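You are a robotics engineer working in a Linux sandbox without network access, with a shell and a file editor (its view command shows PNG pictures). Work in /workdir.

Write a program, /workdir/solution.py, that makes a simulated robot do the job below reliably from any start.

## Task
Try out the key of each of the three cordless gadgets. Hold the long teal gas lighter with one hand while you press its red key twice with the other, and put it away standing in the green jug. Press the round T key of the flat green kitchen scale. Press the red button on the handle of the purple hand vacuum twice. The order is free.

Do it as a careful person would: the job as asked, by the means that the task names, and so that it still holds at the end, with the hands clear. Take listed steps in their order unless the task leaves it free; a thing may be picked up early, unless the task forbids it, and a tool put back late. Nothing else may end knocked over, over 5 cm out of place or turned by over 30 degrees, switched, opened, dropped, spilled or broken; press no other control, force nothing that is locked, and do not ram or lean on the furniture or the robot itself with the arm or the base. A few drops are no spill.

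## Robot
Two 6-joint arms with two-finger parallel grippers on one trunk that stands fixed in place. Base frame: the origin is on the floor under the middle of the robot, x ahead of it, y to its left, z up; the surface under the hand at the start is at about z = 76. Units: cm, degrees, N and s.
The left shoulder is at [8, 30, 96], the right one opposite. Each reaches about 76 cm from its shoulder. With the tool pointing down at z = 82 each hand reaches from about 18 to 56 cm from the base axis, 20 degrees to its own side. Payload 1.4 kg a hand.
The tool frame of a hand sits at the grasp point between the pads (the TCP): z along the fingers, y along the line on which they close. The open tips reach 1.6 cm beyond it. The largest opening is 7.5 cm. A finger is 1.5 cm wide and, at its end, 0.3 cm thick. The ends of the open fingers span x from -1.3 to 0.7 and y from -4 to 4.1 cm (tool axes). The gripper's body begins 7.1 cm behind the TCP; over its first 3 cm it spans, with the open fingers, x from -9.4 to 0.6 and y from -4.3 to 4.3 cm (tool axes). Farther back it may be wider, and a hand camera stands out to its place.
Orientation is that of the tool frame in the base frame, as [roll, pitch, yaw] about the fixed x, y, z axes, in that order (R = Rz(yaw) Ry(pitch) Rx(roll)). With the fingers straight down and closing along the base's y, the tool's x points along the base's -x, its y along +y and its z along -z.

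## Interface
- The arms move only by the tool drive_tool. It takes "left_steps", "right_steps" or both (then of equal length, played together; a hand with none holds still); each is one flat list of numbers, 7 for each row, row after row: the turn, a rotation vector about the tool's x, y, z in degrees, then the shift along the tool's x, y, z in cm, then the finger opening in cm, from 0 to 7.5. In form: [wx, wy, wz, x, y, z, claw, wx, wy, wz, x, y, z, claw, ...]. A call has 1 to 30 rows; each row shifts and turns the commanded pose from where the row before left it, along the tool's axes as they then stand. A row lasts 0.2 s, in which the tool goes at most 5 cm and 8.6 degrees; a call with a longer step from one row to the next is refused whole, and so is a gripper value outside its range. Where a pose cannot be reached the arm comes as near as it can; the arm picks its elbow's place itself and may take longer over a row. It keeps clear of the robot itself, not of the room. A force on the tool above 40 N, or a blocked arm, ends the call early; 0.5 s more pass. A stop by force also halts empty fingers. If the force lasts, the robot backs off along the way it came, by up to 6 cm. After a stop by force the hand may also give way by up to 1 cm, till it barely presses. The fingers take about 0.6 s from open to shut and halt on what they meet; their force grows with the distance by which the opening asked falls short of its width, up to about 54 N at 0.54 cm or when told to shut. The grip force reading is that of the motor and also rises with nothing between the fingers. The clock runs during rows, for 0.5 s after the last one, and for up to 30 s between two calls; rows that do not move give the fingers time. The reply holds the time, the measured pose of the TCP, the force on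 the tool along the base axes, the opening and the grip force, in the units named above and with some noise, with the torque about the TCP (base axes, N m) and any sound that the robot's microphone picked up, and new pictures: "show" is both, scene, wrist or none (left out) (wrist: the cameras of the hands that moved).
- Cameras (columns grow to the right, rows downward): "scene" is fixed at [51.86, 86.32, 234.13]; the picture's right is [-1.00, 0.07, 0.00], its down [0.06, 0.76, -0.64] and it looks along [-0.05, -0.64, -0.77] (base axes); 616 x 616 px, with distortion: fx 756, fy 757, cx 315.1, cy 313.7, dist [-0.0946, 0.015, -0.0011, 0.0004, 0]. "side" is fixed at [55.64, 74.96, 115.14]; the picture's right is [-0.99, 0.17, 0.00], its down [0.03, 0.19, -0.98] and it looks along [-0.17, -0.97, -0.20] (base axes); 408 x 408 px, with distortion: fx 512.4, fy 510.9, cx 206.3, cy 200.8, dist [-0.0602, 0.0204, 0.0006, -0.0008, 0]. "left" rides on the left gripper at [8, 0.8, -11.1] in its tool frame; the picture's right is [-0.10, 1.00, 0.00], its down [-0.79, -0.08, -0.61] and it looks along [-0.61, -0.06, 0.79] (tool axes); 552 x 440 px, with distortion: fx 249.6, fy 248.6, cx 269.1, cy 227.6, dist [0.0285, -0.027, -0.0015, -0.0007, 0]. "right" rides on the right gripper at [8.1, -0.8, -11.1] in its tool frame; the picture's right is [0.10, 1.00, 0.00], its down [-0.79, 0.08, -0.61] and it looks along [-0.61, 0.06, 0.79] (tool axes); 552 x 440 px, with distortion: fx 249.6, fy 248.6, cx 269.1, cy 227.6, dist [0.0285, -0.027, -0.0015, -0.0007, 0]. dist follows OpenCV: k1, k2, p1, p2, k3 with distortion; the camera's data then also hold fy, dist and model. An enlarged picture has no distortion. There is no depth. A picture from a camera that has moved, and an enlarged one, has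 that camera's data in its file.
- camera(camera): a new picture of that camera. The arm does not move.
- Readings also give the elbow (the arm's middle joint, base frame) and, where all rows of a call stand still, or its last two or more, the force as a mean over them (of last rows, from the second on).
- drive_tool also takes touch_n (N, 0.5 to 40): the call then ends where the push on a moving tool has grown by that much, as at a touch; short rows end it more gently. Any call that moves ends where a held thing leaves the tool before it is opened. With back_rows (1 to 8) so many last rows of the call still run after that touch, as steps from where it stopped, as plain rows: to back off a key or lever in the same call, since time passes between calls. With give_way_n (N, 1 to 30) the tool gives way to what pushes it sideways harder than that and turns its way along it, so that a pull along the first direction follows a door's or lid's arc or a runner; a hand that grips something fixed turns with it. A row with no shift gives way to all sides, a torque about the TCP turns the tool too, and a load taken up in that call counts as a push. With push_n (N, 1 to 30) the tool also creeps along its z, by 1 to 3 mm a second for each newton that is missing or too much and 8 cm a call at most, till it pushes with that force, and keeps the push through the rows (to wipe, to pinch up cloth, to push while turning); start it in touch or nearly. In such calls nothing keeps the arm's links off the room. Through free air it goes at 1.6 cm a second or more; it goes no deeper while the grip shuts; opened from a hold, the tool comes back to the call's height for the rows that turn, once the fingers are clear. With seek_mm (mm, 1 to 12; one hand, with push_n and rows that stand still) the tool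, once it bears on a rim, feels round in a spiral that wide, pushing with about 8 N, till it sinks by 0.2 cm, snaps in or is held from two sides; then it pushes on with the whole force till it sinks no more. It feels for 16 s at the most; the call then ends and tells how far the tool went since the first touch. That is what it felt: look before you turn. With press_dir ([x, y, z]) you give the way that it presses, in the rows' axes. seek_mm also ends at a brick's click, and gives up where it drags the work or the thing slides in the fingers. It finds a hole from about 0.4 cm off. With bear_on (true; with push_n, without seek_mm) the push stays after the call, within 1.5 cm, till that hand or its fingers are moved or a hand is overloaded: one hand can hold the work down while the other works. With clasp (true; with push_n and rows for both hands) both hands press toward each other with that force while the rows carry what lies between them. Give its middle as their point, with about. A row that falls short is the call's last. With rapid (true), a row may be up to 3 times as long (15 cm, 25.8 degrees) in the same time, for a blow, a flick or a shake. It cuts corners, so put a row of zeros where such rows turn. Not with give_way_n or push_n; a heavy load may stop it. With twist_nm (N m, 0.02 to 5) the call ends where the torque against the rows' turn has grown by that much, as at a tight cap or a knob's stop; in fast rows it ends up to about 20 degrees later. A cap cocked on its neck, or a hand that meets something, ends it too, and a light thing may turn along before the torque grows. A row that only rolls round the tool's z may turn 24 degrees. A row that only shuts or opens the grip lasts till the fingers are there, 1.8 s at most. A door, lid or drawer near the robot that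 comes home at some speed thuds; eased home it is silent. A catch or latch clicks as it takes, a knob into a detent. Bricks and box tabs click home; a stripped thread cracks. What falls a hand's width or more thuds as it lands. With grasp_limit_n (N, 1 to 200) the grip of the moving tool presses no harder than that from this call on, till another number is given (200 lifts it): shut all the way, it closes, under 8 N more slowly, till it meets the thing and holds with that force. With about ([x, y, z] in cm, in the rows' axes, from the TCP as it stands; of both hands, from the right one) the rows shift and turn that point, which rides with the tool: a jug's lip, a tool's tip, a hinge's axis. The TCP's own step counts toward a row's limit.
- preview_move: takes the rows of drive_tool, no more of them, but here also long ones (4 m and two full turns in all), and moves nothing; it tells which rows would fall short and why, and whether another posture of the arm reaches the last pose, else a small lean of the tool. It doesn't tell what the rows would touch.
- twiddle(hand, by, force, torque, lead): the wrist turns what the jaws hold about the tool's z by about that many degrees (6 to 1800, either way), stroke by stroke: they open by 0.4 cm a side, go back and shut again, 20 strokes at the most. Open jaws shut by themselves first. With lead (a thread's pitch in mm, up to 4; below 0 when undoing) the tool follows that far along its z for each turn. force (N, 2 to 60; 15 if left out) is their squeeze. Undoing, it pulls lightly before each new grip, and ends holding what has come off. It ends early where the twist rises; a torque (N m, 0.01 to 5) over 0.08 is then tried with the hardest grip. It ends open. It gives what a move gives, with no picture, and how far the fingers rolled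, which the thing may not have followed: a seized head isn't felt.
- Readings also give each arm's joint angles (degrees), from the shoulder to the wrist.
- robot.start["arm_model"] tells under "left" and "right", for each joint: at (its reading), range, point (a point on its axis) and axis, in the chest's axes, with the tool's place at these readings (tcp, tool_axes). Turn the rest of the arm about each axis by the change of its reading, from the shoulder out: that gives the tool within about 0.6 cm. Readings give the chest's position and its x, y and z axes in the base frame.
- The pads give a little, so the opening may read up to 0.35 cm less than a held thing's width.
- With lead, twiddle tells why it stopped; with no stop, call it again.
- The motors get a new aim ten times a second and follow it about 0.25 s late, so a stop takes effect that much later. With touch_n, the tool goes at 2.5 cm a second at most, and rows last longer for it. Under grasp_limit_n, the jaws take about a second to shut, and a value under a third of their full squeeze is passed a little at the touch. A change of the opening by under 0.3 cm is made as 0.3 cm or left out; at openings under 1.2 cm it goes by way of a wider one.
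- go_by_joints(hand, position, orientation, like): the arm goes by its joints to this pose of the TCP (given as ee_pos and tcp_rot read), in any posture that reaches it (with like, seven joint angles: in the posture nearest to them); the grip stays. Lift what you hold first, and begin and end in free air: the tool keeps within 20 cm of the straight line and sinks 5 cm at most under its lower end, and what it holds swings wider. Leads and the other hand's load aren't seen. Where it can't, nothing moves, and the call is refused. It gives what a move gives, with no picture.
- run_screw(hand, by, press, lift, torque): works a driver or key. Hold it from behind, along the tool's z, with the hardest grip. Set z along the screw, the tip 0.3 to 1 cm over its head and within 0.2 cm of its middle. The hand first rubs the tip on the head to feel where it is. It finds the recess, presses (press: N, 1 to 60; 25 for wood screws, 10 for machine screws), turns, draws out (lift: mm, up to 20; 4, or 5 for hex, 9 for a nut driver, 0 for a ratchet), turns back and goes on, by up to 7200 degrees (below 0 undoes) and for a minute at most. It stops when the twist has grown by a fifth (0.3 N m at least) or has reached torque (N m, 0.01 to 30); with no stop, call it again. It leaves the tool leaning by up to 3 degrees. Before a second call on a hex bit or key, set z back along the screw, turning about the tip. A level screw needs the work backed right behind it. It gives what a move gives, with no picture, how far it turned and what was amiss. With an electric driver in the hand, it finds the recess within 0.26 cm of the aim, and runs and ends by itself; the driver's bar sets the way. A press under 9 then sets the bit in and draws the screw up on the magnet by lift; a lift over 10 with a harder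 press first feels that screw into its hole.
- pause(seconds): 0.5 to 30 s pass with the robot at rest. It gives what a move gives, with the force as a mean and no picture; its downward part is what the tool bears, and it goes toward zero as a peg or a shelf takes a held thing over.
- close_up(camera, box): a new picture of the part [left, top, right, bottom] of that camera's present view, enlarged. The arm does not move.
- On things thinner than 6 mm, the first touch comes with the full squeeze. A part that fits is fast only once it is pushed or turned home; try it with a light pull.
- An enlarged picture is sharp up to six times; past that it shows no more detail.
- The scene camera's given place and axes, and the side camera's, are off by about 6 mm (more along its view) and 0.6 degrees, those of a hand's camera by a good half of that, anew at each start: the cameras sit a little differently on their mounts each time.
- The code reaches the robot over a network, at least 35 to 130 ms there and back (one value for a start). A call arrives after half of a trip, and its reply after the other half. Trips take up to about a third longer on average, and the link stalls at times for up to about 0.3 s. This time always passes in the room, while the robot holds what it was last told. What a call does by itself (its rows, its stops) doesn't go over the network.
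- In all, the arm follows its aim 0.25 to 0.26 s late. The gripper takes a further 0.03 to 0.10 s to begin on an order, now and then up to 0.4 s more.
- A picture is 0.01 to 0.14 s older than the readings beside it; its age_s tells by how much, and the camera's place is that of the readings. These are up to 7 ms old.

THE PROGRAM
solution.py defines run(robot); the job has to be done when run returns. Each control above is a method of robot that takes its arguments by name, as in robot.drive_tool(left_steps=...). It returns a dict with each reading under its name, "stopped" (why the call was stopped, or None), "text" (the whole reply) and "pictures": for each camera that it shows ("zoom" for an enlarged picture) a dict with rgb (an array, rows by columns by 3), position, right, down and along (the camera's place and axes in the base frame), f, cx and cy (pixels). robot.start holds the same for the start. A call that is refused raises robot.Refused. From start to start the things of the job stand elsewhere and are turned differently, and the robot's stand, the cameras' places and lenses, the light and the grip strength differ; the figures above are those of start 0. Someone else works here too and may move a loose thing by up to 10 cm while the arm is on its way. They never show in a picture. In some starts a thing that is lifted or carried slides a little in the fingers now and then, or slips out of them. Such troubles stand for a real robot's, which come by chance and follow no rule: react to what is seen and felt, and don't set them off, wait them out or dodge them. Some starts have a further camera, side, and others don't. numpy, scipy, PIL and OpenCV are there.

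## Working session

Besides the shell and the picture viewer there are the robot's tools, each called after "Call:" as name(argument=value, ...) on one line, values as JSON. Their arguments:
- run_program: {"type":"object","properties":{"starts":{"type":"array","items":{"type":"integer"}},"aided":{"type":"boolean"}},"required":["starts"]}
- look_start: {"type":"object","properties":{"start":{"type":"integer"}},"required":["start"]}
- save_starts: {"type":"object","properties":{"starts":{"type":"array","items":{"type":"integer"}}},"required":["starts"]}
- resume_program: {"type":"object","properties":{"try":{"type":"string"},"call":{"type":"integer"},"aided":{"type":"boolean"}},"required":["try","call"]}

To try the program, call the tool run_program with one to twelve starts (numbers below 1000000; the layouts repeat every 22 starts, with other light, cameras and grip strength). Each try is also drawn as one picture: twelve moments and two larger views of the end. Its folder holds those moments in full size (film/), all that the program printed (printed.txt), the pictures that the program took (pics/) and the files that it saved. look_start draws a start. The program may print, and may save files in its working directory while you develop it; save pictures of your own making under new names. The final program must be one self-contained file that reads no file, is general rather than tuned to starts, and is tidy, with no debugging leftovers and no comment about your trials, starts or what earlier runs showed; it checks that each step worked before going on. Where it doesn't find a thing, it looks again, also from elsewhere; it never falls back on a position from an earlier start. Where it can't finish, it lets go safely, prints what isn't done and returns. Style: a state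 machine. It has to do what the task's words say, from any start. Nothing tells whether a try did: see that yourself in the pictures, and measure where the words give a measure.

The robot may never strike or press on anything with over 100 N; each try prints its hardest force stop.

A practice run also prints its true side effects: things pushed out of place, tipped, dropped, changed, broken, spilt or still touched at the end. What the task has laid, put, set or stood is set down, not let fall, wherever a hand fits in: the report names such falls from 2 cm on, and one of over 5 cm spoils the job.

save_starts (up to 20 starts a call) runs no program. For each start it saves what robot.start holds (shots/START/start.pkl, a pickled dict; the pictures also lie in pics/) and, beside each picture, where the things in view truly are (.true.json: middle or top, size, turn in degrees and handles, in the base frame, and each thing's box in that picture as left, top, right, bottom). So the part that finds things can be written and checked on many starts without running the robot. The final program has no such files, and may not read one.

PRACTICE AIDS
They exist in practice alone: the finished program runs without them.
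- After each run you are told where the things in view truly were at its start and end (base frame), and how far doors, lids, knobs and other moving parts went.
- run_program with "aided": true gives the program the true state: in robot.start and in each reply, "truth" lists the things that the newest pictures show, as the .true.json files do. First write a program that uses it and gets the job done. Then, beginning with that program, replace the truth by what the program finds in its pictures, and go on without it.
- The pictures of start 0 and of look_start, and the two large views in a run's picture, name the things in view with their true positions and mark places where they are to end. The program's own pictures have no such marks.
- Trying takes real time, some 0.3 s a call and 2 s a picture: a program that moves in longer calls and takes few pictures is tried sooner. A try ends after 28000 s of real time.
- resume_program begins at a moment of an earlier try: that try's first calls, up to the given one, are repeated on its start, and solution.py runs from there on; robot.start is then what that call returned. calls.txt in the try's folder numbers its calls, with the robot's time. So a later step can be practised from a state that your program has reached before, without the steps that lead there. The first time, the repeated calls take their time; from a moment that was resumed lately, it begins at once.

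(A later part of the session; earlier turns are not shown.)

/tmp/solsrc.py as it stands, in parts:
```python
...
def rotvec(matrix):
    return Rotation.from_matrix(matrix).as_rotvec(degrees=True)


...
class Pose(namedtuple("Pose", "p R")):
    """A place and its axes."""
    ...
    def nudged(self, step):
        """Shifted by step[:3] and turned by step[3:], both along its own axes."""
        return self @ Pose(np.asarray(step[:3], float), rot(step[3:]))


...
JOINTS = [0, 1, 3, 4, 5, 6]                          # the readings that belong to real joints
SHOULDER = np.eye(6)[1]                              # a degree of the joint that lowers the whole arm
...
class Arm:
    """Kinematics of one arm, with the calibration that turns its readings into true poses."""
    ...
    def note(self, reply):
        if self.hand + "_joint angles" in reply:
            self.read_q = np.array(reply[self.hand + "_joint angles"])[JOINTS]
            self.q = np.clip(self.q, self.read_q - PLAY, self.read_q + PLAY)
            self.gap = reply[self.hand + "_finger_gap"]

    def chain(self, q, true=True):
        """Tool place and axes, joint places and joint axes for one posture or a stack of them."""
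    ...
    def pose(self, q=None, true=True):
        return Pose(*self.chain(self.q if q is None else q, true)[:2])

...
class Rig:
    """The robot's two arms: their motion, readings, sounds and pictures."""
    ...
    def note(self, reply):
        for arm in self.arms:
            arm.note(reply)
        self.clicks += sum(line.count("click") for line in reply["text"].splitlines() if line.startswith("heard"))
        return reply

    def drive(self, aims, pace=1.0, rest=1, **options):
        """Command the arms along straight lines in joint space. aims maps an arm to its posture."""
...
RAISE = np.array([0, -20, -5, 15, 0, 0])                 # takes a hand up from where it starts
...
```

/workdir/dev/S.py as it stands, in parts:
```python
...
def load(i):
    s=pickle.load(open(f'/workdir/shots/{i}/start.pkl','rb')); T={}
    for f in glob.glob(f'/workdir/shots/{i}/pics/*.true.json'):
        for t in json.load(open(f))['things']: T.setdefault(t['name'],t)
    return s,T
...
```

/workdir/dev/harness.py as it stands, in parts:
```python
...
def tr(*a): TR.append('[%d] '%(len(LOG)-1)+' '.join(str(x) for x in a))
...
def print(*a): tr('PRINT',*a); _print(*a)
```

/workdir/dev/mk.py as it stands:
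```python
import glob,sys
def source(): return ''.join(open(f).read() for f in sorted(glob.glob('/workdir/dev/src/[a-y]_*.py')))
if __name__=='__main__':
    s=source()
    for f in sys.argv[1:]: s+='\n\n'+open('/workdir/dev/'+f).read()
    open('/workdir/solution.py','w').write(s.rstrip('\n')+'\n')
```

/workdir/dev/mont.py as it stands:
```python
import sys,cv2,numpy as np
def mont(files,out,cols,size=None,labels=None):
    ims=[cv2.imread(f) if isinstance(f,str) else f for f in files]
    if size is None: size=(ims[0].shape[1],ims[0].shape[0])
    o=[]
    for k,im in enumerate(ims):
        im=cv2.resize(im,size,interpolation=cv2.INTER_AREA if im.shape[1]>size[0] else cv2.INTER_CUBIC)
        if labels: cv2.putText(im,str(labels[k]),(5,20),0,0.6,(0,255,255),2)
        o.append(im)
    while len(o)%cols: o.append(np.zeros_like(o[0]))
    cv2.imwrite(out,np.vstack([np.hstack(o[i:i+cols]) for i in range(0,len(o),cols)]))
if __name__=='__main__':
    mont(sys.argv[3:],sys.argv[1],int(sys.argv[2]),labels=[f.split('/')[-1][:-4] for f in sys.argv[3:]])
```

View /workdir/dev/m1.png

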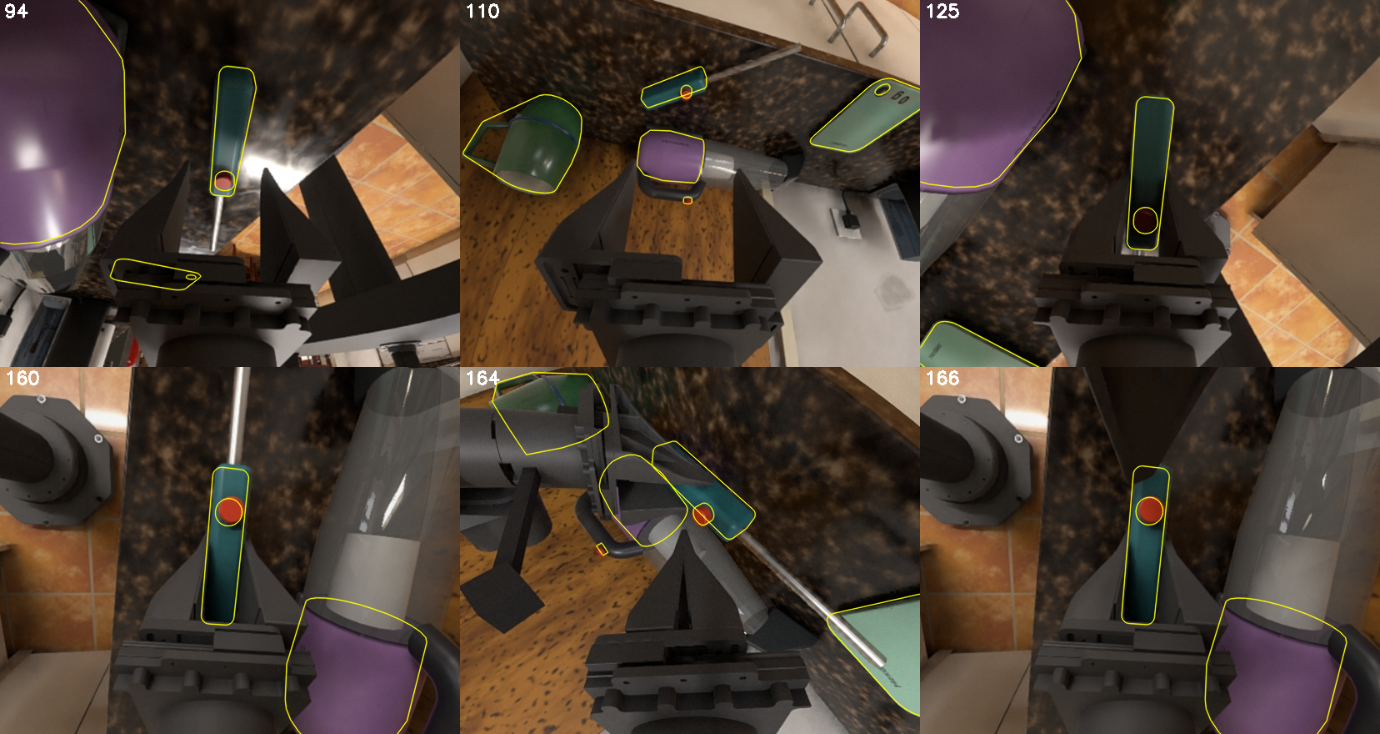

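```bash
cd /workdir/dev; cat t18.py; python3 t18.py 013_start0 right 38 63
```

```text
"aim vs reading per joint"
from S import *
run,h,a,b=sys.argv[1],sys.argv[2],int(sys.argv[3]),int(sys.argv[4])
L=pickle.load(open(glob.glob(f'/workdir/runs/{run}')[0]+'/log.pkl','rb'))
arm=Arm(L[0][2],h); P=arm.pose(arm.home,False); aim=arm.home; q0=aim
for i,(n,k,r,_) in enumerate(L[:b+1]):
    if n=='drive_tool' and h+'_steps' in k:
        for row in np.reshape(k[h+'_steps'],(-1,7)): P=P.nudged(np.r_[row[3:6],row[:3]]); aim2=arm.solve(P,aim if row is None else locals().get('aim2',aim),False,0)
        q=np.array(r[h+'_joint angles'])[JOINTS]
        if i>=a: print(i,len(k[h+'_steps'])//7,'daim',aim2-aim,'dq',q-q0,'lead',aim2-q)
        aim=aim2; q0=q
print(q0)
39 4 daim [-0.08  4.14 -2.51 -1.82 -0.53  0.1 ] dq [-0.1  4.3 -1.9 -1.6  0.   0. ] lead [-0.17  0.97 -1.07 -0.24 -0.3   0.09]
40 3 daim [-0.    0.61  0.02 -0.52  0.11 -0.  ] dq [ 0.   0.5 -0.2 -0.7  0.   0. ] lead [-0.17  1.09 -0.85 -0.05 -0.19  0.09]
41 3 daim [ 0.    0.32 -0.    0.73  0.11 -0.  ] dq [-0.1  0.1  0.   0.1 -0.1  0. ] lead [-0.07  1.31 -0.85  0.57  0.02  0.09]
42 3 daim [ 0.    0.33 -0.    0.31 -0.3   0.  ] dq [ 0.   0.6 -0.1  0.4 -0.1  0. ] lead [-0.07  1.03 -0.76  0.49 -0.18  0.09]
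43 3 daim [-0.    0.6   0.4   1.02 -0.39  0.18] dq [ 0.   0.2  0.1  0.2 -0.1  0. ] lead [-0.08  1.43 -0.45  1.31 -0.46  0.28]
44 5 daim [-0.    0.68  0.42  1.11 -0.43  0.2 ] dq [ 0.   0.4 -0.5  0.5 -0.2  0.1] lead [-0.08  1.71  0.47  1.92 -0.69  0.37]
45 5 daim [-0.    0.73  0.48  1.19 -0.48  0.22] dq [ 0.1  0.1  0.2 -0.3  0.   0. ] lead [-0.18  2.34  0.74  3.42 -1.17  0.59]
46 5 daim [-0.    0.81  0.53  1.32 -0.52  0.24] dq [-0.1  0.   0.   0.  -0.1  0. ] lead [-0.08  3.15  1.27  4.74 -1.59  0.83]
47 7 daim [ 0.01 -2.81 -1.84 -4.65  1.81 -0.84] dq [ 0.  -0.2 -0.5  0.2  0.3  0. ] lead [-0.07  0.54 -0.07 -0.11 -0.08 -0.01]
48 6 daim [-0.   -3.45  0.01  0.72 -0.01 -0.  ] dq [ 0.  -2.   0.1  0.9 -0.1  0. ] lead [-0.07 -0.91 -0.16 -0.28  0.01 -0.01]
49 6 daim [ 0.58 -5.39  2.67  3.42  0.55  0.32] dq [ 0.3 -6.2  3.4  2.8  0.2  0.4] lead [ 0.21 -0.1  -0.88  0.33  0.35 -0.09]
50 4 daim [ 0.06  4.25 -2.44 -2.52  0.16 -0.47] dq [ 0.1  3.5 -3.  -1.9  0.2 -0.5] lead [ 0.17  0.65 -0.32 -0.29  0.31 -0.06]
54 4 daim [ 0.    3.01 -0.4  -2.   -0.02  0.35] dq [-0.1  2.5  0.3 -2.5  0.   0.1] lead [ 0.28  1.16 -1.02  0.21  0.29  0.18]
55 4 daim [-0.    0.85  0.01 -0.05 -0.04  0.  ] dq [ 0.1  0.8 -0.5 -0.1  0.1  0. ] lead [ 0.18  1.22 -0.51  0.27  0.15  0.18]
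56 4 daim [ 0.    0.52 -0.    0.51 -0.5   0.  ] dq [ 0.   0.6  0.5  0.  -0.3  0.1] lead [ 0.18  1.13 -1.01  0.77 -0.05  0.09]
57 3 daim [-0.    0.34 -0.   -0.08 -0.07 -0.  ] dq [ 0.   0.5 -0.2  0.3  0.   0.1] lead [ 0.18  0.97 -0.82  0.39 -0.12 -0.02]
58 3 daim [-0.    0.6   0.41  1.02 -0.39  0.19] dq [ 0.   0.4 -0.7  0.8 -0.1  0. ] lead [ 0.17  1.17  0.29  0.61 -0.41  0.17]
59 5 daim [-0.    0.68  0.42  1.11 -0.43  0.2 ] dq [ 0.   0.1  0.4 -0.5  0.   0.1] lead [ 0.17  1.75  0.31  2.22 -0.84  0.27]
60 5 daim [-0.    0.73  0.48  1.21 -0.47  0.22] dq [ 0.1  0.2 -0.2  0.2  0.  -0.2] lead [ 0.07  2.29  0.99  3.23 -1.32  0.69]
61 5 daim [ 0.   -2.01 -1.31 -3.34  1.3  -0.6 ] dq [ 0.  -0.4 -0.5  0.3  0.3  0.1] lead [ 0.08  0.67  0.18 -0.41 -0.32 -0.01]
62 6 daim [-0.   -3.59  0.01  1.   -0.   -0.  ] dq [-0.1 -1.8  0.5  0.5 -0.2  0.1] lead [ 0.18 -1.11 -0.31  0.09 -0.12 -0.12]
63 6 daim [ 0.13 -5.41  2.53  3.27  0.09 -0.02] dq [ 0.1 -5.8  2.3  2.8  0.  -0.2] lead [ 0.21 -0.72 -0.08  0.56 -0.03  0.06]
[  9.9  40.5  56.   48.2  92.5 -87.9]
```

```bash
cd /workdir/dev; python3 - <<'E'
from S import *
for run in ('013_start0','013_start2','013_start3','013_start20'):
    L=pickle.load(open(f'/workdir/runs/{run}/log.pkl','rb')); print(run)
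    for i in range(32,58):
        n,k,r,_=L[i]
        if n=='pause' or L[i+1][0]=='pause' or n in('camera','close_up'): print(i,n,r.get('time'),r.get('right_ee_pos'),r.get('right_joint angles'),r.get('right_contact_force'))
E
grep -h -B7 -A3 "heard" ../runs/013_start{2,3,20}/trace.txt | cut -c1-75 | head -90
```

```text
013_start0
35 drive_tool 57.6 [64.62, -25.4, 98.41] [9.6, 42.1, 0.0, 56.5, 45.8, 92.7, -88.1] [-0.8, 0.3, 1.2]
36 pause 58.7 [64.62, -25.41, 98.4] [9.5, 42.1, 0.0, 56.5, 45.8, 92.7, -88.1] [-1.8, 0.5, 0.1]
37 camera None None None None
38 close_up None None None None
50 drive_tool 77.6 [65.16, -25.08, 98.63] [9.8, 43.4, 0.0, 54.1, 46.4, 92.7, -88.1] [-4.6, -2.3, -1.3]
51 pause 78.8 [65.16, -25.07, 98.62] [9.8, 43.4, 0.0, 54.1, 46.4, 92.7, -88.1] [-4.0, -0.5, -1.1]
52 camera None None None None
53 close_up None None None None
013_start2
35 drive_tool 54.1 [59.87, -27.03, 96.82] [9.0, 38.6, 0.0, 61.4, 54.4, 93.8, -87.0] [-0.6, 0.4, 1.3]
36 pause 55.2 [59.87, -27.04, 96.81] [9.0, 38.6, 0.0, 61.4, 54.4, 93.8, -87.0] [-0.4, 0.0, 1.3]
37 camera None None None None
38 close_up None None None None
50 drive_tool 72.3 [60.23, -26.71, 96.91] [9.2, 39.6, 0.0, 59.4, 55.2, 93.5, -86.8] [-0.7, -0.3, 1.2]
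51 pause 73.3 [60.23, -26.71, 96.9] [9.2, 39.6, 0.0, 59.4, 55.2, 93.5, -86.8] [-0.9, 0.4, 0.4]
52 camera None None None None
53 close_up None None None None
013_start3
35 drive_tool 56.4 [64.26, -29.25, 96.34] [5.4, 40.9, 0.0, 62.6, 41.1, 91.3, -84.5] [-4.9, -0.3, -0.8]
36 pause 57.5 [64.26, -29.25, 96.33] [5.4, 40.9, 0.0, 62.6, 41.1, 91.3, -84.5] [-4.6, -0.5, -1.2]
37 camera None None None None
38 close_up None None None None
49 drive_tool 74.8 [64.54, -29.01, 96.48] [5.6, 41.2, 0.0, 62.0, 40.7, 91.1, -84.6] [-0.4, -0.8, 0.7]
50 pause 75.9 [64.54, -29.0, 96.48] [5.6, 41.2, 0.0, 62.1, 40.7, 91.1, -84.6] [-1.6, -1.4, 1.1]
51 camera None None None None
52 close_up None None None None
013_start20
35 drive_tool 55.9 [68.99, -25.43, 95.64] [5.4, 49.4, 0.0, 51.6, 40.5, 80.0, -100.7] [-7.6, -1.3, -0.8]
36 pause 57.0 [68.99, -25.42, 95.64] [5.4, 49.4, 0.0, 51.6, 40.5, 80.0, -100.7] [-6.4, -1.0, -1.6]
37 camera None None None None
38 close_up None None None None
49 drive_tool 74.7 [69.42, -25.31, 95.73] [5.4, 50.7, 0.0, 49.3, 41.3, 79.8, -100.5] [-7.0, -0.3, -1.6]
50 pause 75.7 [69.42, -25.31, 95.74] [5.4, 50.7, 0.0, 49.3, 41.3, 79.8, -100.5] [-8.6, -2.3, -1.9]
51 camera None None None None
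52 close_up None None None None
[38]   key vacuum [ 61.28 -26.96  91.42] yaw 82 up [ 0.01 -0.    1.  ] | er
[39]     off [-0.04  0.12  1.01] F [-5.9, -1.1, -1.1] key [ 61.28 -26.96  9
[40]     off [ 0.03 -0.11  0.58] F [-6.2, -0.1, -1.0] key [ 61.28 -26.96  9
[41]     off [ 0.06 -0.1   0.38] F [-3.5, -0.1, 0.2] key [ 61.28 -26.96  91
[42]     off [ 0.05 -0.08  0.15] F [-1.2, -0.2, 1.2] key [ 61.28 -26.96  91
[42]    push
[43]     off [ 0.06  0.08 -0.16] F [1.2, 0.1, 3.7] key [ 61.28 -26.96  91.4
[44]   ! None ['heard: click']
[44]     off [ 0.02  0.07 -0.27] F [-1.5, -0.1, 2.4] key [ 61.28 -26.96  91
[45]     off [ 0.02  0.08 -0.41] F [-3.7, -0.1, 4.7] key [ 61.28 -26.96  91
[46]     off [ 0.04  0.12 -0.52] F [-5.2, -1.1, 5.5] key [ 61.28 -26.96  91
--
[53]     fit vacuum 1 [[24, 24]]
[53]   key vacuum [ 61.3  -26.97  91.42] yaw 81 up [ 0.01 -0.    1.  ] | er
[54]     off [0.05 0.12 1.41] F [-0.5, -0.8, 0.4] key [ 61.3  -26.97  91.42
[55]     off [ 0.08 -0.09  0.84] F [-1.1, 0.0, 1.8] key [ 61.3  -26.97  91.
[56]     off [-0.11  0.12 -0.  ] F [-5.2, -1.2, -0.3] key [ 61.3  -26.97  9
[56]    push
[57]     off [-0.12  0.17 -0.15] F [-1.8, -0.2, 2.1] key [ 61.3  -26.97  91
[58]   ! None ['heard: click']
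[58]     off [-0.11  0.14 -0.23] F [0.7, 0.1, 3.9] key [ 61.3  -26.97  91.4
[59]     off [-0.13  0.18 -0.47] F [3.5, 1.1, 7.5] key [ 61.3  -26.97  91.4
[60]     off [-0.14  0.21 -0.48] F [0.3, 0.4, 6.7] key [ 61.3  -26.97  91.4
--
[71]     off [-0.05  0.06  1.45] F [-4.0, 3.5, 0.7] key [42.57  0.44 77.55]
[72]     off [ 0.19 -0.13  0.99] F [-3.5, 2.1, 1.6] key [42.57  0.44 77.55]
[73]     off [ 0.18 -0.16  0.66] F [-1.5, 3.0, 1.9] key [42.57  0.44 77.55]
[74]     off [ 0.07 -0.07  0.27] F [-1.5, 0.5, 1.7] key [42.57  0.44 77.55]
[75]     off [ 0.02 -0.03  0.12] F [-0.7, 0.9, 2.1] key [42.57  0.44 77.55]
[75]    push
[76]     off [-0.02  0.    0.07] F [-1.5, -0.2, 2.9] key [42.57  0.44 77.55
[77]   ! None ['heard: click']
[77]     off [-0.11 -0.03 -0.12] F [-0.1, -1.1, 3.7] key [42.57  0.44 77.55
[78]     off [-0.11 -0.07 -0.2 ] F [-1.0, 2.2, 5.7] key [42.57  0.44 77.55]
[79]     off [-0.17 -0.01 -0.33] F [-1.0, 1.4, 7.6] key [42.57  0.44 77.55]
--
[38]     fit vacuum 1 [[24, 24]]
[38]   key vacuum [ 66.32 -28.58  91.52] yaw 82 up [0.01 0.   1.  ] | err [
[39]     off [ 0.04 -0.1   1.65] F [-6.6, -0.6, -1.3] key [ 66.32 -28.58  9
[40]     off [-0.   -0.18  1.08] F [-2.0, -1.0, 1.4] key [ 66.32 -28.58  91
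[41]     off [-0.05  0.01  0.67] F [0.1, 0.9, 0.8] key [ 66.32 -28.58  91.5
[42]     off [-0.04  0.2  -0.06] F [-5.2, -0.5, -0.7] key [ 66.32 -28.58  9
[42]    push
[43]   ! None ['heard: click']
[43]     off [-0.02  0.26 -0.44] F [-2.8, 0.2, 1.4] key [ 66.32 -28.58  91.
[44]     off [-0.    0.31 -0.57] F [-4.4, 0.1, 1.9] key [ 66.32 -28.58  91.
[45]     off [ 0.02  0.35 -0.6 ] F [-3.9, 0.7, 3.7] key [ 66.32 -28.58  91.
--
[53]     off [-0.04  0.18  1.35] F [-6.1, -1.4, -0.7] key [ 66.32 -28.52  9
[54]     off [ 0.07 -0.3   0.95] F [-6.6, -1.5, -1.3] key [ 66.32 -28.52  9
[55]     off [ 0.02 -0.09  0.75] F [-3.5, -0.3, 0.0] key [ 66.32 -28.52  91
[56]     off [-0.02  0.07  0.25] F [-3.7, -0.8, -0.3] key [ 66.32 -28.52  9
[57]     off [ 0.05 -0.19  0.14] F [-3.0, -1.8, 1.1] key [ 66.32 -28.52  91
[57]    push
[58]     off [ 0.11 -0.01 -0.35] F [1.1, 0.1, 1.8] key [ 66.32 -28.52  91.5
[59]   ! None ['heard: click']
[59]     off [ 0.11  0.   -0.51] F [-1.0, -0.4, 2.8] key [ 66.32 -28.52  91
[60]     off [ 0.14  0.06 -0.68] F [-4.8, -0.9, 3.3] key [ 66.32 -28.52  91
[61]     off [ 0.13  0.1  -0.75] F [-0.6, 0.0, 5.9] key [ 66.32 -28.52  91.
--
[71]   key scale [47.57 -1.26 77.65] yaw -6 up [0. 0. 1.] | err [ 0.07 -0.1
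[72]     off [-0.05  0.05  1.34] F [-4.8, 3.2, 0.3] key [47.57 -1.26 77.65]
[73]     off [ 0.14 -0.08  0.75] F [-2.6, 2.2, 0.5] key [47.57 -1.26 77.65]
[74]     off [ 0.13 -0.18  0.36] F [-2.3, 3.3, -0.1] key [47.57 -1.26 77.65
[75]     off [-0.11  0.01  0.05] F [-4.0, 3.6, 1.0] key [47.57 -1.26 77.65]
[75]    push
[76]     off [-0.16  0.05 -0.12] F [-3.0, 2.0, 1.9] key [47.57 -1.26 77.65]
[77]   ! None ['heard: click']
[77]     off [-0.19  0.07 -0.25] F [0.0, -1.5, 4.2] key [47.57 -1.26 77.65]
[78]     off [-0.23  0.1  -0.38] F [-0.5, 1.1, 4.0] key [47.57 -1.26 77.65]
[79]     off [-0.24  0.08 -0.39] F [0.2, -0.1, 7.2] key [47.57 -1.26 77.65]
--
[38]     fit vacuum 1 [[24, 24]]
[38]   key vacuum [ 71.25 -24.51  91.47] yaw 82 up [0.01 0.   1.  ] | err [
[39]     off [-0.03 -0.02  1.25] F [-8.2, -0.7, -2.0] key [ 71.25 -24.51  9
[40]     off [ 0.16 -0.04  0.62] F [-8.7, -1.0, -1.9] key [ 71.25 -24.51  9
[41]     off [ 0.07 -0.06  0.3 ] F [0.9, 0.4, 1.2] key [ 71.25 -24.51  91.4
[42]     off [ 0.03  0.1  -0.1 ] F [-7.3, -0.6, -0.5] key [ 71.25 -24.51  9
[42]    push
[43]   ! None ['heard: click']
[43]     off [ 0.    0.1  -0.41] F [2.9, 0.5, 3.3] key [ 71.25 -24.51  91.4
[44]     off [-0.04  0.13 -0.57] F [-8.6, -1.1, 0.1] key [ 71.25 -24.51  91
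[45]     off [-0.08  0.15 -0.64] F [5.7, 0.0, 6.4] key [ 71.25 -24.51  91.4
--
[53]     off [-0.17  0.07  1.67] F [-9.3, -1.0, -1.6] key [ 71.27 -24.56  9
[54]     off [ 0.47 -0.33  1.07] F [2.4, -1.4, 1.0] key [ 71.27 -24.56  91.
[55]     off [0.08 0.03 0.51] F [-1.7, -0.9, 0.5] key [ 71.27 -24.56  91.46
[56]     off [-0.03  0.07  0.35] F [-4.6, -0.5, 0.7] key [ 71.27 -24.56  91
[57]     off [-0.02  0.03 -0.04] F [-5.6, -1.1, 0.2] key [ 71.27 -24.56  91
[57]    push
```

```bash
cd /workdir/dev; cat > x4.py <<'E'
def _run(robot):
    rig=Rig(robot); a=rig.right
    rig.drive({a:a.home+RAISE})
    for q0 in (np.array([9.8,26,54.1,46.4,92.7,-88.1]),):
      for rows,rest in ((1,2),(4,0),(4,2),(10,0),(10,2)):
        rig.drive({a:q0-3*SHOULDER}); rig.drive({a:q0},0.3,rest=2); tr('rows',rows,'rest',rest)
        for k in range(7):
            goal=a.aim+0.6*SHOULDER; q=a.read_q
            p,R=a.chain(np.linspace(a.aim,goal,rows+1),False)[:2]; back=np.swapaxes(R[:-1],1,2)
            st=np.c_[rotvec(back@R[1:]),np.einsum("nij,nj->ni",back,np.diff(p,axis=0))]
            st=np.c_[np.vstack([st,np.zeros((rest,6))]),np.full(rows+rest,7.5)]
            r=rig.note(robot.drive_tool(right_steps=st.ravel().tolist())); a.aim=goal
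            tr('  dq',a.read_q-q,'lead',a.aim-a.read_q,r['right_ee_pos'],r['right_contact_force'])
E
python3 mk.py harness.py x4.py; grep -n "_run" harness.py
```

```text
23:_run=run
25:    try: _run(Spy(robot))
```

Call:
run_program(starts=[0], aided=true)

```text
start 0: the program ran to its end; ended at 93 s after 46 calls; force stops 0; side effects: none; picture: runs/014_start0/film.png
truly, at the start (base frame, cm): gas lighter middle [51.7, -24.2, 77.5], turned 107.0 degrees; lighter trigger middle [52.9, -28.0, 79.4], slid to -0.0 (shut 0.0, open 0.4); jug middle [62.3, -54.8, 84.0], turned 72.0 degrees; kitchen scale tare button middle [47.5, 1.9, 77.4], slid to -0.0 (shut 0.0, open 0.2); hand vacuum power button middle [66.3, -25.6, 91.2], slid to -0.0 (shut 0.0, open 0.2); capsule lid middle [59.0, 38.3, 100.1], turned to -0.0 degrees (shut 0.0, open 100.0); coffee machine middle [65.7, 37.7, 87.6], turned -95.0 degrees; hand vacuum middle [67.0, -17.6, 83.6], turned -95.0 degrees; coffee key middle [68.1, 33.9, 96.5], slid to -0.0 (shut 0.0, open 0.4); kitchen scale middle [54.0, 5.3, 76.6], turned -95.0 degrees; water tank middle [75.7, 36.7, 86.7], turned -95.0 degrees; coffee machine cord middle [76.4, 27.6, 77.4]; toaster cancel button middle [63.1, 61.1, 79.8], slid to -0.0 (shut 0.0, open 0.2); coffee machine plug middle [81.0, 22.7, 86.0], turned -98.0 degrees; toaster browning dial middle [69.0, 60.1, 79.8], turned to 100.0 degrees (shut 0.0, open 250.0); sixth sideboard door middle [46.5, -17.4, 46.5], turned to 0.0 degrees (shut 0.0, open 95.0)
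truly, at the end (base frame, cm): gas lighter middle [51.7, -24.2, 77.5], turned 107.0 degrees; lighter trigger middle [52.9, -28.0, 79.4], slid to -0.0 (shut 0.0, open 0.4); jug middle [62.3, -54.8, 84.0], turned 72.0 degrees; kitchen scale tare button middle [47.5, 1.9, 77.4], slid to -0.0 (shut 0.0, open 0.2); hand vacuum power button middle [66.3, -25.6, 91.2], slid to -0.0 (shut 0.0, open 0.2); capsule lid middle [59.0, 38.3, 100.1], turned to -0.0 degrees (shut 0.0, open 100.0); coffee machine middle [65.7, 37.7, 87.6], turned -95.0 degrees; hand vacuum middle [67.0, -17.6, 83.6], turned -95.0 degrees; coffee key middle [68.1, 33.9, 96.5], slid to -0.0 (shut 0.0, open 0.4); kitchen scale middle [54.0, 5.3, 76.6], turned -95.0 degrees; water tank middle [75.7, 36.7, 86.7], turned -95.0 degrees; coffee machine cord middle [76.4, 27.6, 77.4]; toaster cancel button middle [63.1, 61.1, 79.8], slid to -0.0 (shut 0.0, open 0.2); coffee machine plug middle [81.0, 22.7, 86.0], turned -98.0 degrees; toaster browning dial middle [69.0, 60.1, 79.8], turned to 100.0 degrees (shut 0.0, open 250.0); fifth sideboard door middle [50.0, 19.7, 46.5], turned to 0.0 degrees (shut 0.0, open 95.0)
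truly, parts that move: lighter trigger slides from 0 (shut) to 4 (open) mm: -0 at the start, -0 to -0 on the way, -0 at the end; kitchen scale tare button slides from 0 (shut) to 2 (open) mm: -0 at the start, -0 to -0 on the way, -0 at the end; hand vacuum power button slides from 0 (shut) to 2 (open) mm: -0 at the start, -0 to -0 on the way, -0 at the end; capsule lid turns from 0 (shut) to 100 (open) degrees: -0 at the start, -0 to -0 on the way, -0 at the end; coffee key slides from 0 (shut) to 4 (open) mm: -0 at the start, -0 to -0 on the way, -0 at the end; toaster cancel button slides from 0 (shut) to 2 (open) mm: -0 at the start, -0 to -0 on the way, -0 at the end; toaster browning dial turns from 0 (shut) to 250 (open) degrees: 100 at the start, 100 to 100 on the way, 100 at the end; sixth sideboard door turns from 0 (shut) to 95 (open) degrees: 0 at the start, 0 to 0 on the way, 0 at the end
```

```bash
cd /workdir/dev; cut -c1-150 ../runs/014_start0/trace.txt
```

```text
[3] rows 1 rest 2
[4]   dq [ 0.   0.8  0.   0.1 -0.1  0. ] lead [ 0.2  0.5 -0.2  0.2  0.  -0.1] [61.88, -25.78, 115.35] [-5.9, -1.7, -3.4]
[5]   dq [0.1 0.6 0.1 0.  0.2 0. ] lead [ 0.1  0.5 -0.3  0.2 -0.2 -0.1] [62.06, -25.77, 114.8] [-4.4, -1.2, -2.8]
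[6]   dq [-0.1  0.3  0.1 -0.1 -0.5 -0.1] lead [ 0.2  0.8 -0.4  0.3  0.3  0. ] [62.19, -25.7, 114.41] [-3.1, -1.8, -1.1]
[7]   dq [ 0.   0.7  0.1 -0.1  0.2  0. ] lead [ 0.2  0.7 -0.5  0.4  0.1  0. ] [62.43, -25.66, 113.69] [-4.2, -0.9, -3.4]
[8]   dq [ 0.1  0.8 -0.8  0.4  0.1  0.1] lead [ 0.1  0.5  0.3  0.   0.  -0.1] [62.57, -25.6, 113.4] [-1.6, -0.2, 0.4]
[9]   dq [ 0.   0.4  0.5 -0.3  0.   0. ] lead [ 0.1  0.7 -0.2  0.3  0.  -0.1] [62.79, -25.56, 112.81] [-0.9, -0.6, 0.1]
[10]   dq [0.  0.7 0.  0.1 0.  0. ] lead [ 0.1  0.6 -0.2  0.2  0.  -0.1] [62.96, -25.51, 112.03] [-6.5, -0.6, -3.7]
[12] rows 4 rest 0
[13]   dq [ 0.   0.8 -0.1  0.3  0.1  0. ] lead [ 0.1  0.5  0.1  0.  -0.1 -0.1] [61.82, -25.67, 115.57] [-2.9, 0.6, -0.5]
[14]   dq [-0.1  0.5  0.   0.  -0.1  0. ] lead [ 0.2  0.6  0.1  0.   0.  -0.1] [62.03, -25.72, 115.12] [-0.4, -0.2, 2.0]
[15]   dq [ 0.1  0.9 -0.4  0.6 -0.1 -0.2] lead [ 0.1  0.3  0.5 -0.6  0.1  0.1] [62.22, -25.66, 114.35] [-6.9, -1.3, -3.0]
[16]   dq [-0.1  0.5  0.2 -0.1  0.   0. ] lead [ 0.2  0.4  0.3 -0.5  0.1  0.1] [62.33, -25.65, 113.77] [-5.4, -1.2, -2.6]
[17]   dq [ 0.   0.2  0.  -0.2  0.   0. ] lead [ 0.2  0.8  0.3 -0.3  0.1  0.1] [62.46, -25.64, 113.58] [-0.7, -0.5, 1.4]
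[18]   dq [ 0.   0.8 -0.1  0.2  0.   0. ] lead [ 0.2  0.6  0.4 -0.5  0.1  0.1] [62.7, -25.61, 112.85] [-5.0, -1.1, -2.1]
[19]   dq [ 0.   0.4  0.1 -0.2 -0.1  0. ] lead [ 0.2  0.8  0.3 -0.3  0.2  0.1] [62.84, -25.55, 112.49] [-2.8, 0.1, -0.1]
[21] rows 4 rest 2
[22]   dq [-0.1  0.5 -0.2  0.3 -0.3 -0.1] lead [ 0.2  0.7  0.3 -0.3  0.4  0.2] [61.72, -25.78, 115.8] [1.7, 0.4, 1.7]
[23]   dq [ 0.   0.7 -0.5  0.3  0.2  0.1] lead [ 0.2  0.6  0.8 -0.6  0.2  0.1] [61.93, -25.69, 115.39] [0.0, -0.2, 2.5]
[24]   dq [ 0.   0.5  0.5 -0.2 -0.2  0. ] lead [ 0.2  0.7  0.3 -0.4  0.4  0.1] [62.11, -25.71, 114.62] [-3.9, -1.0, -1.5]
[25]   dq [ 0.   0.7 -0.6  0.4  0.1 -0.1] lead [ 0.2  0.6  0.9 -0.8  0.3  0.2] [62.29, -25.63, 114.29] [-0.2, 0.3, 1.2]
[26]   dq [ 0.   0.7  0.3 -0.1 -0.1  0.1] lead [ 0.2  0.5  0.6 -0.7  0.4  0.1] [62.51, -25.6, 113.37] [-5.2, -1.5, -3.3]
[27]   dq [ 0.   0.8 -0.6  0.4  0.1  0. ] lead [ 0.2  0.3  1.2 -1.1  0.3  0.1] [62.68, -25.56, 112.91] [-3.7, -0.8, -2.4]
[28]   dq [-0.1  0.6  0.2 -0.1 -0.1 -0.3] lead [ 0.3  0.3  1.  -1.   0.4  0.4] [62.88, -25.58, 112.32] [-6.8, -1.1, -4.1]
[30] rows 10 rest 0
[31]   dq [ 0.   0.2  0.6 -0.4 -0.1  0. ] lead [ 0.3  0.7  0.7 -0.7  0.5  0.3] [61.67, -25.82, 115.9] [-3.1, -0.6, -0.9]
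[32]   dq [ 0.   0.9 -0.4  0.2 -0.1  0. ] lead [ 0.3  0.4  1.1 -0.9  0.6  0.3] [61.94, -25.75, 115.34] [0.5, 0.4, 2.0]
[33]   dq [ 0.   1.  -0.7  0.5  0.   0. ] lead [ 0.3  0.   1.8 -1.4  0.6  0.3] [62.23, -25.71, 114.68] [-2.4, -0.5, -0.5]
[34]   dq [-0.1  0.8  0.   0.  -0.1  0. ] lead [ 0.4 -0.2  1.8 -1.4  0.7  0.3] [62.46, -25.69, 113.97] [-5.0, -0.8, -4.2]
[35]   dq [ 0.   0.3 -0.1  0.   0.   0. ] lead [ 0.4  0.1  1.9 -1.4  0.7  0.3] [62.56, -25.68, 113.76] [-1.8, -1.0, -0.3]
[36]   dq [ 0.   0.7  0.  -0.1  0.   0. ] lead [ 0.4  0.   1.9 -1.3  0.7  0.3] [62.81, -25.66, 113.12] [-1.8, 0.3, -0.1]
[37]   dq [ 0.   0.7 -0.3  0.3  0.   0. ] lead [ 0.4 -0.1  2.2 -1.6  0.7  0.3] [62.96, -25.62, 112.58] [1.2, 0.6, 3.1]
[39] rows 10 rest 2
[40]   dq [ 0.   0.7 -0.3  0.2 -0.1  0. ] lead [ 0.5 -0.3  2.5 -1.5  1.   0.3] [61.94, -25.77, 116.06] [0.9, 0.4, 1.8]
[41]   dq [ 0.   0.9 -0.4  0.6 -0.1  0. ] lead [ 0.5 -0.6  2.9 -2.1  1.1  0.3] [62.16, -25.77, 115.29] [-6.0, -0.7, -3.4]
[42]   dq [-0.1  0.3  0.2 -0.3  0.   0. ] lead [ 0.6 -0.3  2.7 -1.8  1.1  0.3] [62.31, -25.78, 114.93] [-2.2, 0.6, -0.1]
[43]   dq [ 0.   1.  -0.4  0.3 -0.1  0. ] lead [ 0.6 -0.7  3.1 -2.1  1.2  0.3] [62.6, -25.76, 114.2] [-5.5, -0.1, -2.1]
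[44]   dq [ 0.   0.8 -0.6  0.4  0.   0. ] lead [ 0.6 -0.9  3.7 -2.5  1.2  0.3] [62.77, -25.71, 113.77] [-4.2, -0.8, -2.0]
[45]   dq [ 0.   0.7 -0.2  0.   0.   0. ] lead [ 0.6 -1.   3.9 -2.5  1.2  0.3] [63.04, -25.68, 113.21] [-6.3, -0.8, -4.3]
[46]   dq [0.  0.5 0.  0.2 0.  0. ] lead [ 0.6 -0.9  3.9 -2.7  1.2  0.3] [63.09, -25.68, 112.65] [-7.0, -1.0, -3.8]
```

```bash
cd /workdir/dev; sed -n 32,34p ../runs/014_start0/calls.txt | cut -c1-400; python3 - <<'E'
from S import *
L=pickle.load(open('/workdir/runs/014_start0/log.pkl','rb')); h='right'
np.set_printoptions(precision=4)
print(np.reshape(L[41][1]['right_steps'],(-1,7))[:2]); print(np.reshape(L[24][1]['right_steps'],(-1,7))[:2])
np.set_printoptions(precision=2)
arm=Arm(L[0][2],h); P=arm.pose(arm.home,False)
for i,(n,k,r,_) in enumerate(L):
    if n=='drive_tool':
        for row in np.reshape(k[h+'_steps'],(-1,7)): P=P.nudged(np.r_[row[3:6],row[:3]])
        M=Pose(np.array(r['right_ee_pos']),Rotation.from_euler('xyz',r['right_tcp_rot'],degrees=True).as_matrix())
        print(i,len(k[h+'_steps'])//7,P.p-M.p,rotvec(P.R@M.R.T), M.p-arm.pose(np.array(r[h+'_joint angles'])[JOINTS],False).p)
E
```

```text
32 54.9 s drive_tool
33 57.5 s drive_tool
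34 60.2 s drive_tool
[[-0.0599  0.002  -0.0028 -0.0013  0.0331  0.0499  7.5   ]
 [-0.0599  0.002  -0.0028 -0.0013  0.0331  0.0499  7.5   ]]
[[-0.1498  0.005  -0.0071 -0.0031  0.0829  0.1246  7.5   ]
 [-0.1498  0.005  -0.0071 -0.0031  0.0829  0.1246  7.5   ]]
1 6 [0.02 0.04 0.5 ] [ 0.08 -0.82  0.01] [-0.05 -0.02  0.01]
2 21 [ 0.3   0.33 -0.07] [-0.4  -0.09  0.51] [ 0.   -0.02 -0.07]
3 6 [ 0.18  0.24 -0.55] [-0.16  0.74  0.31] [-0.    0.01 -0.06]
4 3 [ 0.12  0.23 -0.34] [-0.17  0.44  0.21] [-0.   -0.01 -0.05]
5 3 [ 0.14  0.25 -0.35] [-0.    0.45  0.31] [-0.   -0.07  0.03]
6 3 [ 0.19  0.21 -0.53] [-0.26  0.63  0.11] [-0.01 -0.07 -0.02]
7 3 [ 0.14  0.21 -0.38] [-0.18  0.53  0.12] [ 0.   -0.01 -0.04]
8 3 [ 0.17  0.18 -0.66] [-0.24  0.73  0.12] [-0.06 -0.06 -0.03]
9 3 [ 0.12  0.17 -0.64] [-0.18  0.83  0.12] [ 0.02 -0.04  0.03]
10 3 [ 0.12  0.14 -0.44] [-0.18  0.53  0.12] [ 0.02 -0.02 -0.05]
11 3 [-0.26  0.08  0.38] [ 0.05 -0.54  0.11] [-0.03 -0.03 -0.  ]
12 6 [ 0.18  0.12 -0.75] [-0.2   1.04  0.11] [-0.01  0.    0.  ]
13 4 [ 0.18  0.12 -0.56] [-0.09  0.65  0.11] [-0.03  0.04  0.01]
14 4 [ 0.17  0.2  -0.67] [-0.23  0.73  0.21] [0.01 0.03 0.04]
15 4 [ 0.16  0.17 -0.47] [-0.01  0.25  0.01] [ 0.02 -0.07  0.01]
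16 4 [ 0.24  0.2  -0.46] [-0.05  0.25  0.02] [-0.04  0.01  0.02]
17 4 [ 0.28  0.22 -0.84] [-0.14  0.74  0.12] [-0.02  0.   -0.04]
18 4 [ 0.21  0.22 -0.68] [-0.05  0.55  0.12] [ 0.02 -0.   -0.02]
19 4 [ 0.24  0.18 -0.9 ] [-0.22  0.83 -0.08] [0.01 0.   0.01]
20 3 [-0.17  0.05  0.45] [ 0.16 -0.63 -0.09] [-0.01 -0.01  0.05]
21 6 [ 0.21  0.16 -0.69] [-0.07  0.75  0.01] [-0.02 -0.06  0.06]
22 6 [ 0.28  0.23 -0.79] [-0.19  0.64 -0.09] [-0.03 -0.1   0.02]
23 6 [ 0.27  0.17 -0.94] [-0.14  0.74 -0.09] [-0.01  0.01 -0.01]
24 6 [ 0.27  0.22 -0.74] [-0.25  0.53 -0.09] [-0.01 -0.1   0.  ]
25 6 [ 0.28  0.18 -0.98] [-0.19  0.63 -0.18] [-0.   -0.02  0.01]
26 6 [ 0.23  0.18 -0.63] [-0.19  0.33 -0.18] [ 0.01 -0.05 -0.04]
27 6 [ 0.23  0.17 -0.74] [-0.13  0.34 -0.18] [-0.01 -0.01 -0.06]
28 6 [ 0.2   0.21 -0.73] [-0.06  0.34 -0.28] [-0.01  0.    0.03]
29 3 [-0.2   0.18  0.45] [ 0.22 -1.12 -0.19] [ 0.01 -0.03 -0.05]
30 6 [ 0.26  0.21 -0.87] [-0.13  0.44 -0.19] [-0.01  0.01  0.01]
31 10 [ 0.33  0.27 -0.89] [-0.19  0.64 -0.19] [-0.02 -0.06 -0.05]
32 10 [ 0.26  0.23 -0.89] [-0.21  0.53 -0.29] [-0.04 -0.07  0.02]
33 10 [ 0.15  0.22 -0.8 ] [-0.22  0.33 -0.29] [-0.   -0.07 -0.05]
34 10 [ 0.11  0.24 -0.66] [-0.23  0.12 -0.28] [-0.04 -0.03  0.01]
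35 10 [ 0.18  0.26 -1.02] [-0.31  0.52 -0.28] [-0.04 -0.03  0.01]
36 10 [ 0.1   0.27 -0.95] [-0.35  0.51 -0.28] [-0.02 -0.05  0.  ]
37 10 [ 0.12  0.25 -0.99] [-0.27  0.42 -0.28] [-0.03 -0.04  0.01]
38 3 [-0.36  0.16  0.11] [-0.01 -0.85 -0.39] [ 0.03 -0.06 -0.07]
39 6 [ 0.03  0.25 -0.93] [-0.36  0.62 -0.39] [ 0.01 -0.02 -0.03]
40 12 [ 0.06  0.22 -1.05] [-0.49  0.6  -0.49] [-0.04 -0.01  0.03]
41 12 [ 0.04  0.25 -0.84] [-0.46  0.1  -0.49] [-0.   -0.07  0.02]
42 12 [ 0.07  0.29 -1.05] [-0.55  0.49 -0.48] [-0.02 -0.01 -0.01]
43 12 [-0.03  0.31 -0.89] [-0.56  0.29 -0.48] [-0.01 -0.06  0.02]
44 12 [-0.03  0.29 -1.03] [-0.59  0.28 -0.48] [-0.03 -0.04  0.04]
45 12 [-0.13  0.29 -1.04] [-0.62  0.28 -0.48] [ 0.01 -0.05  0.01]
46 12 [-0.01  0.31 -1.06] [-0.55  0.18 -0.47] [-0.04 -0.07 -0.01]
```

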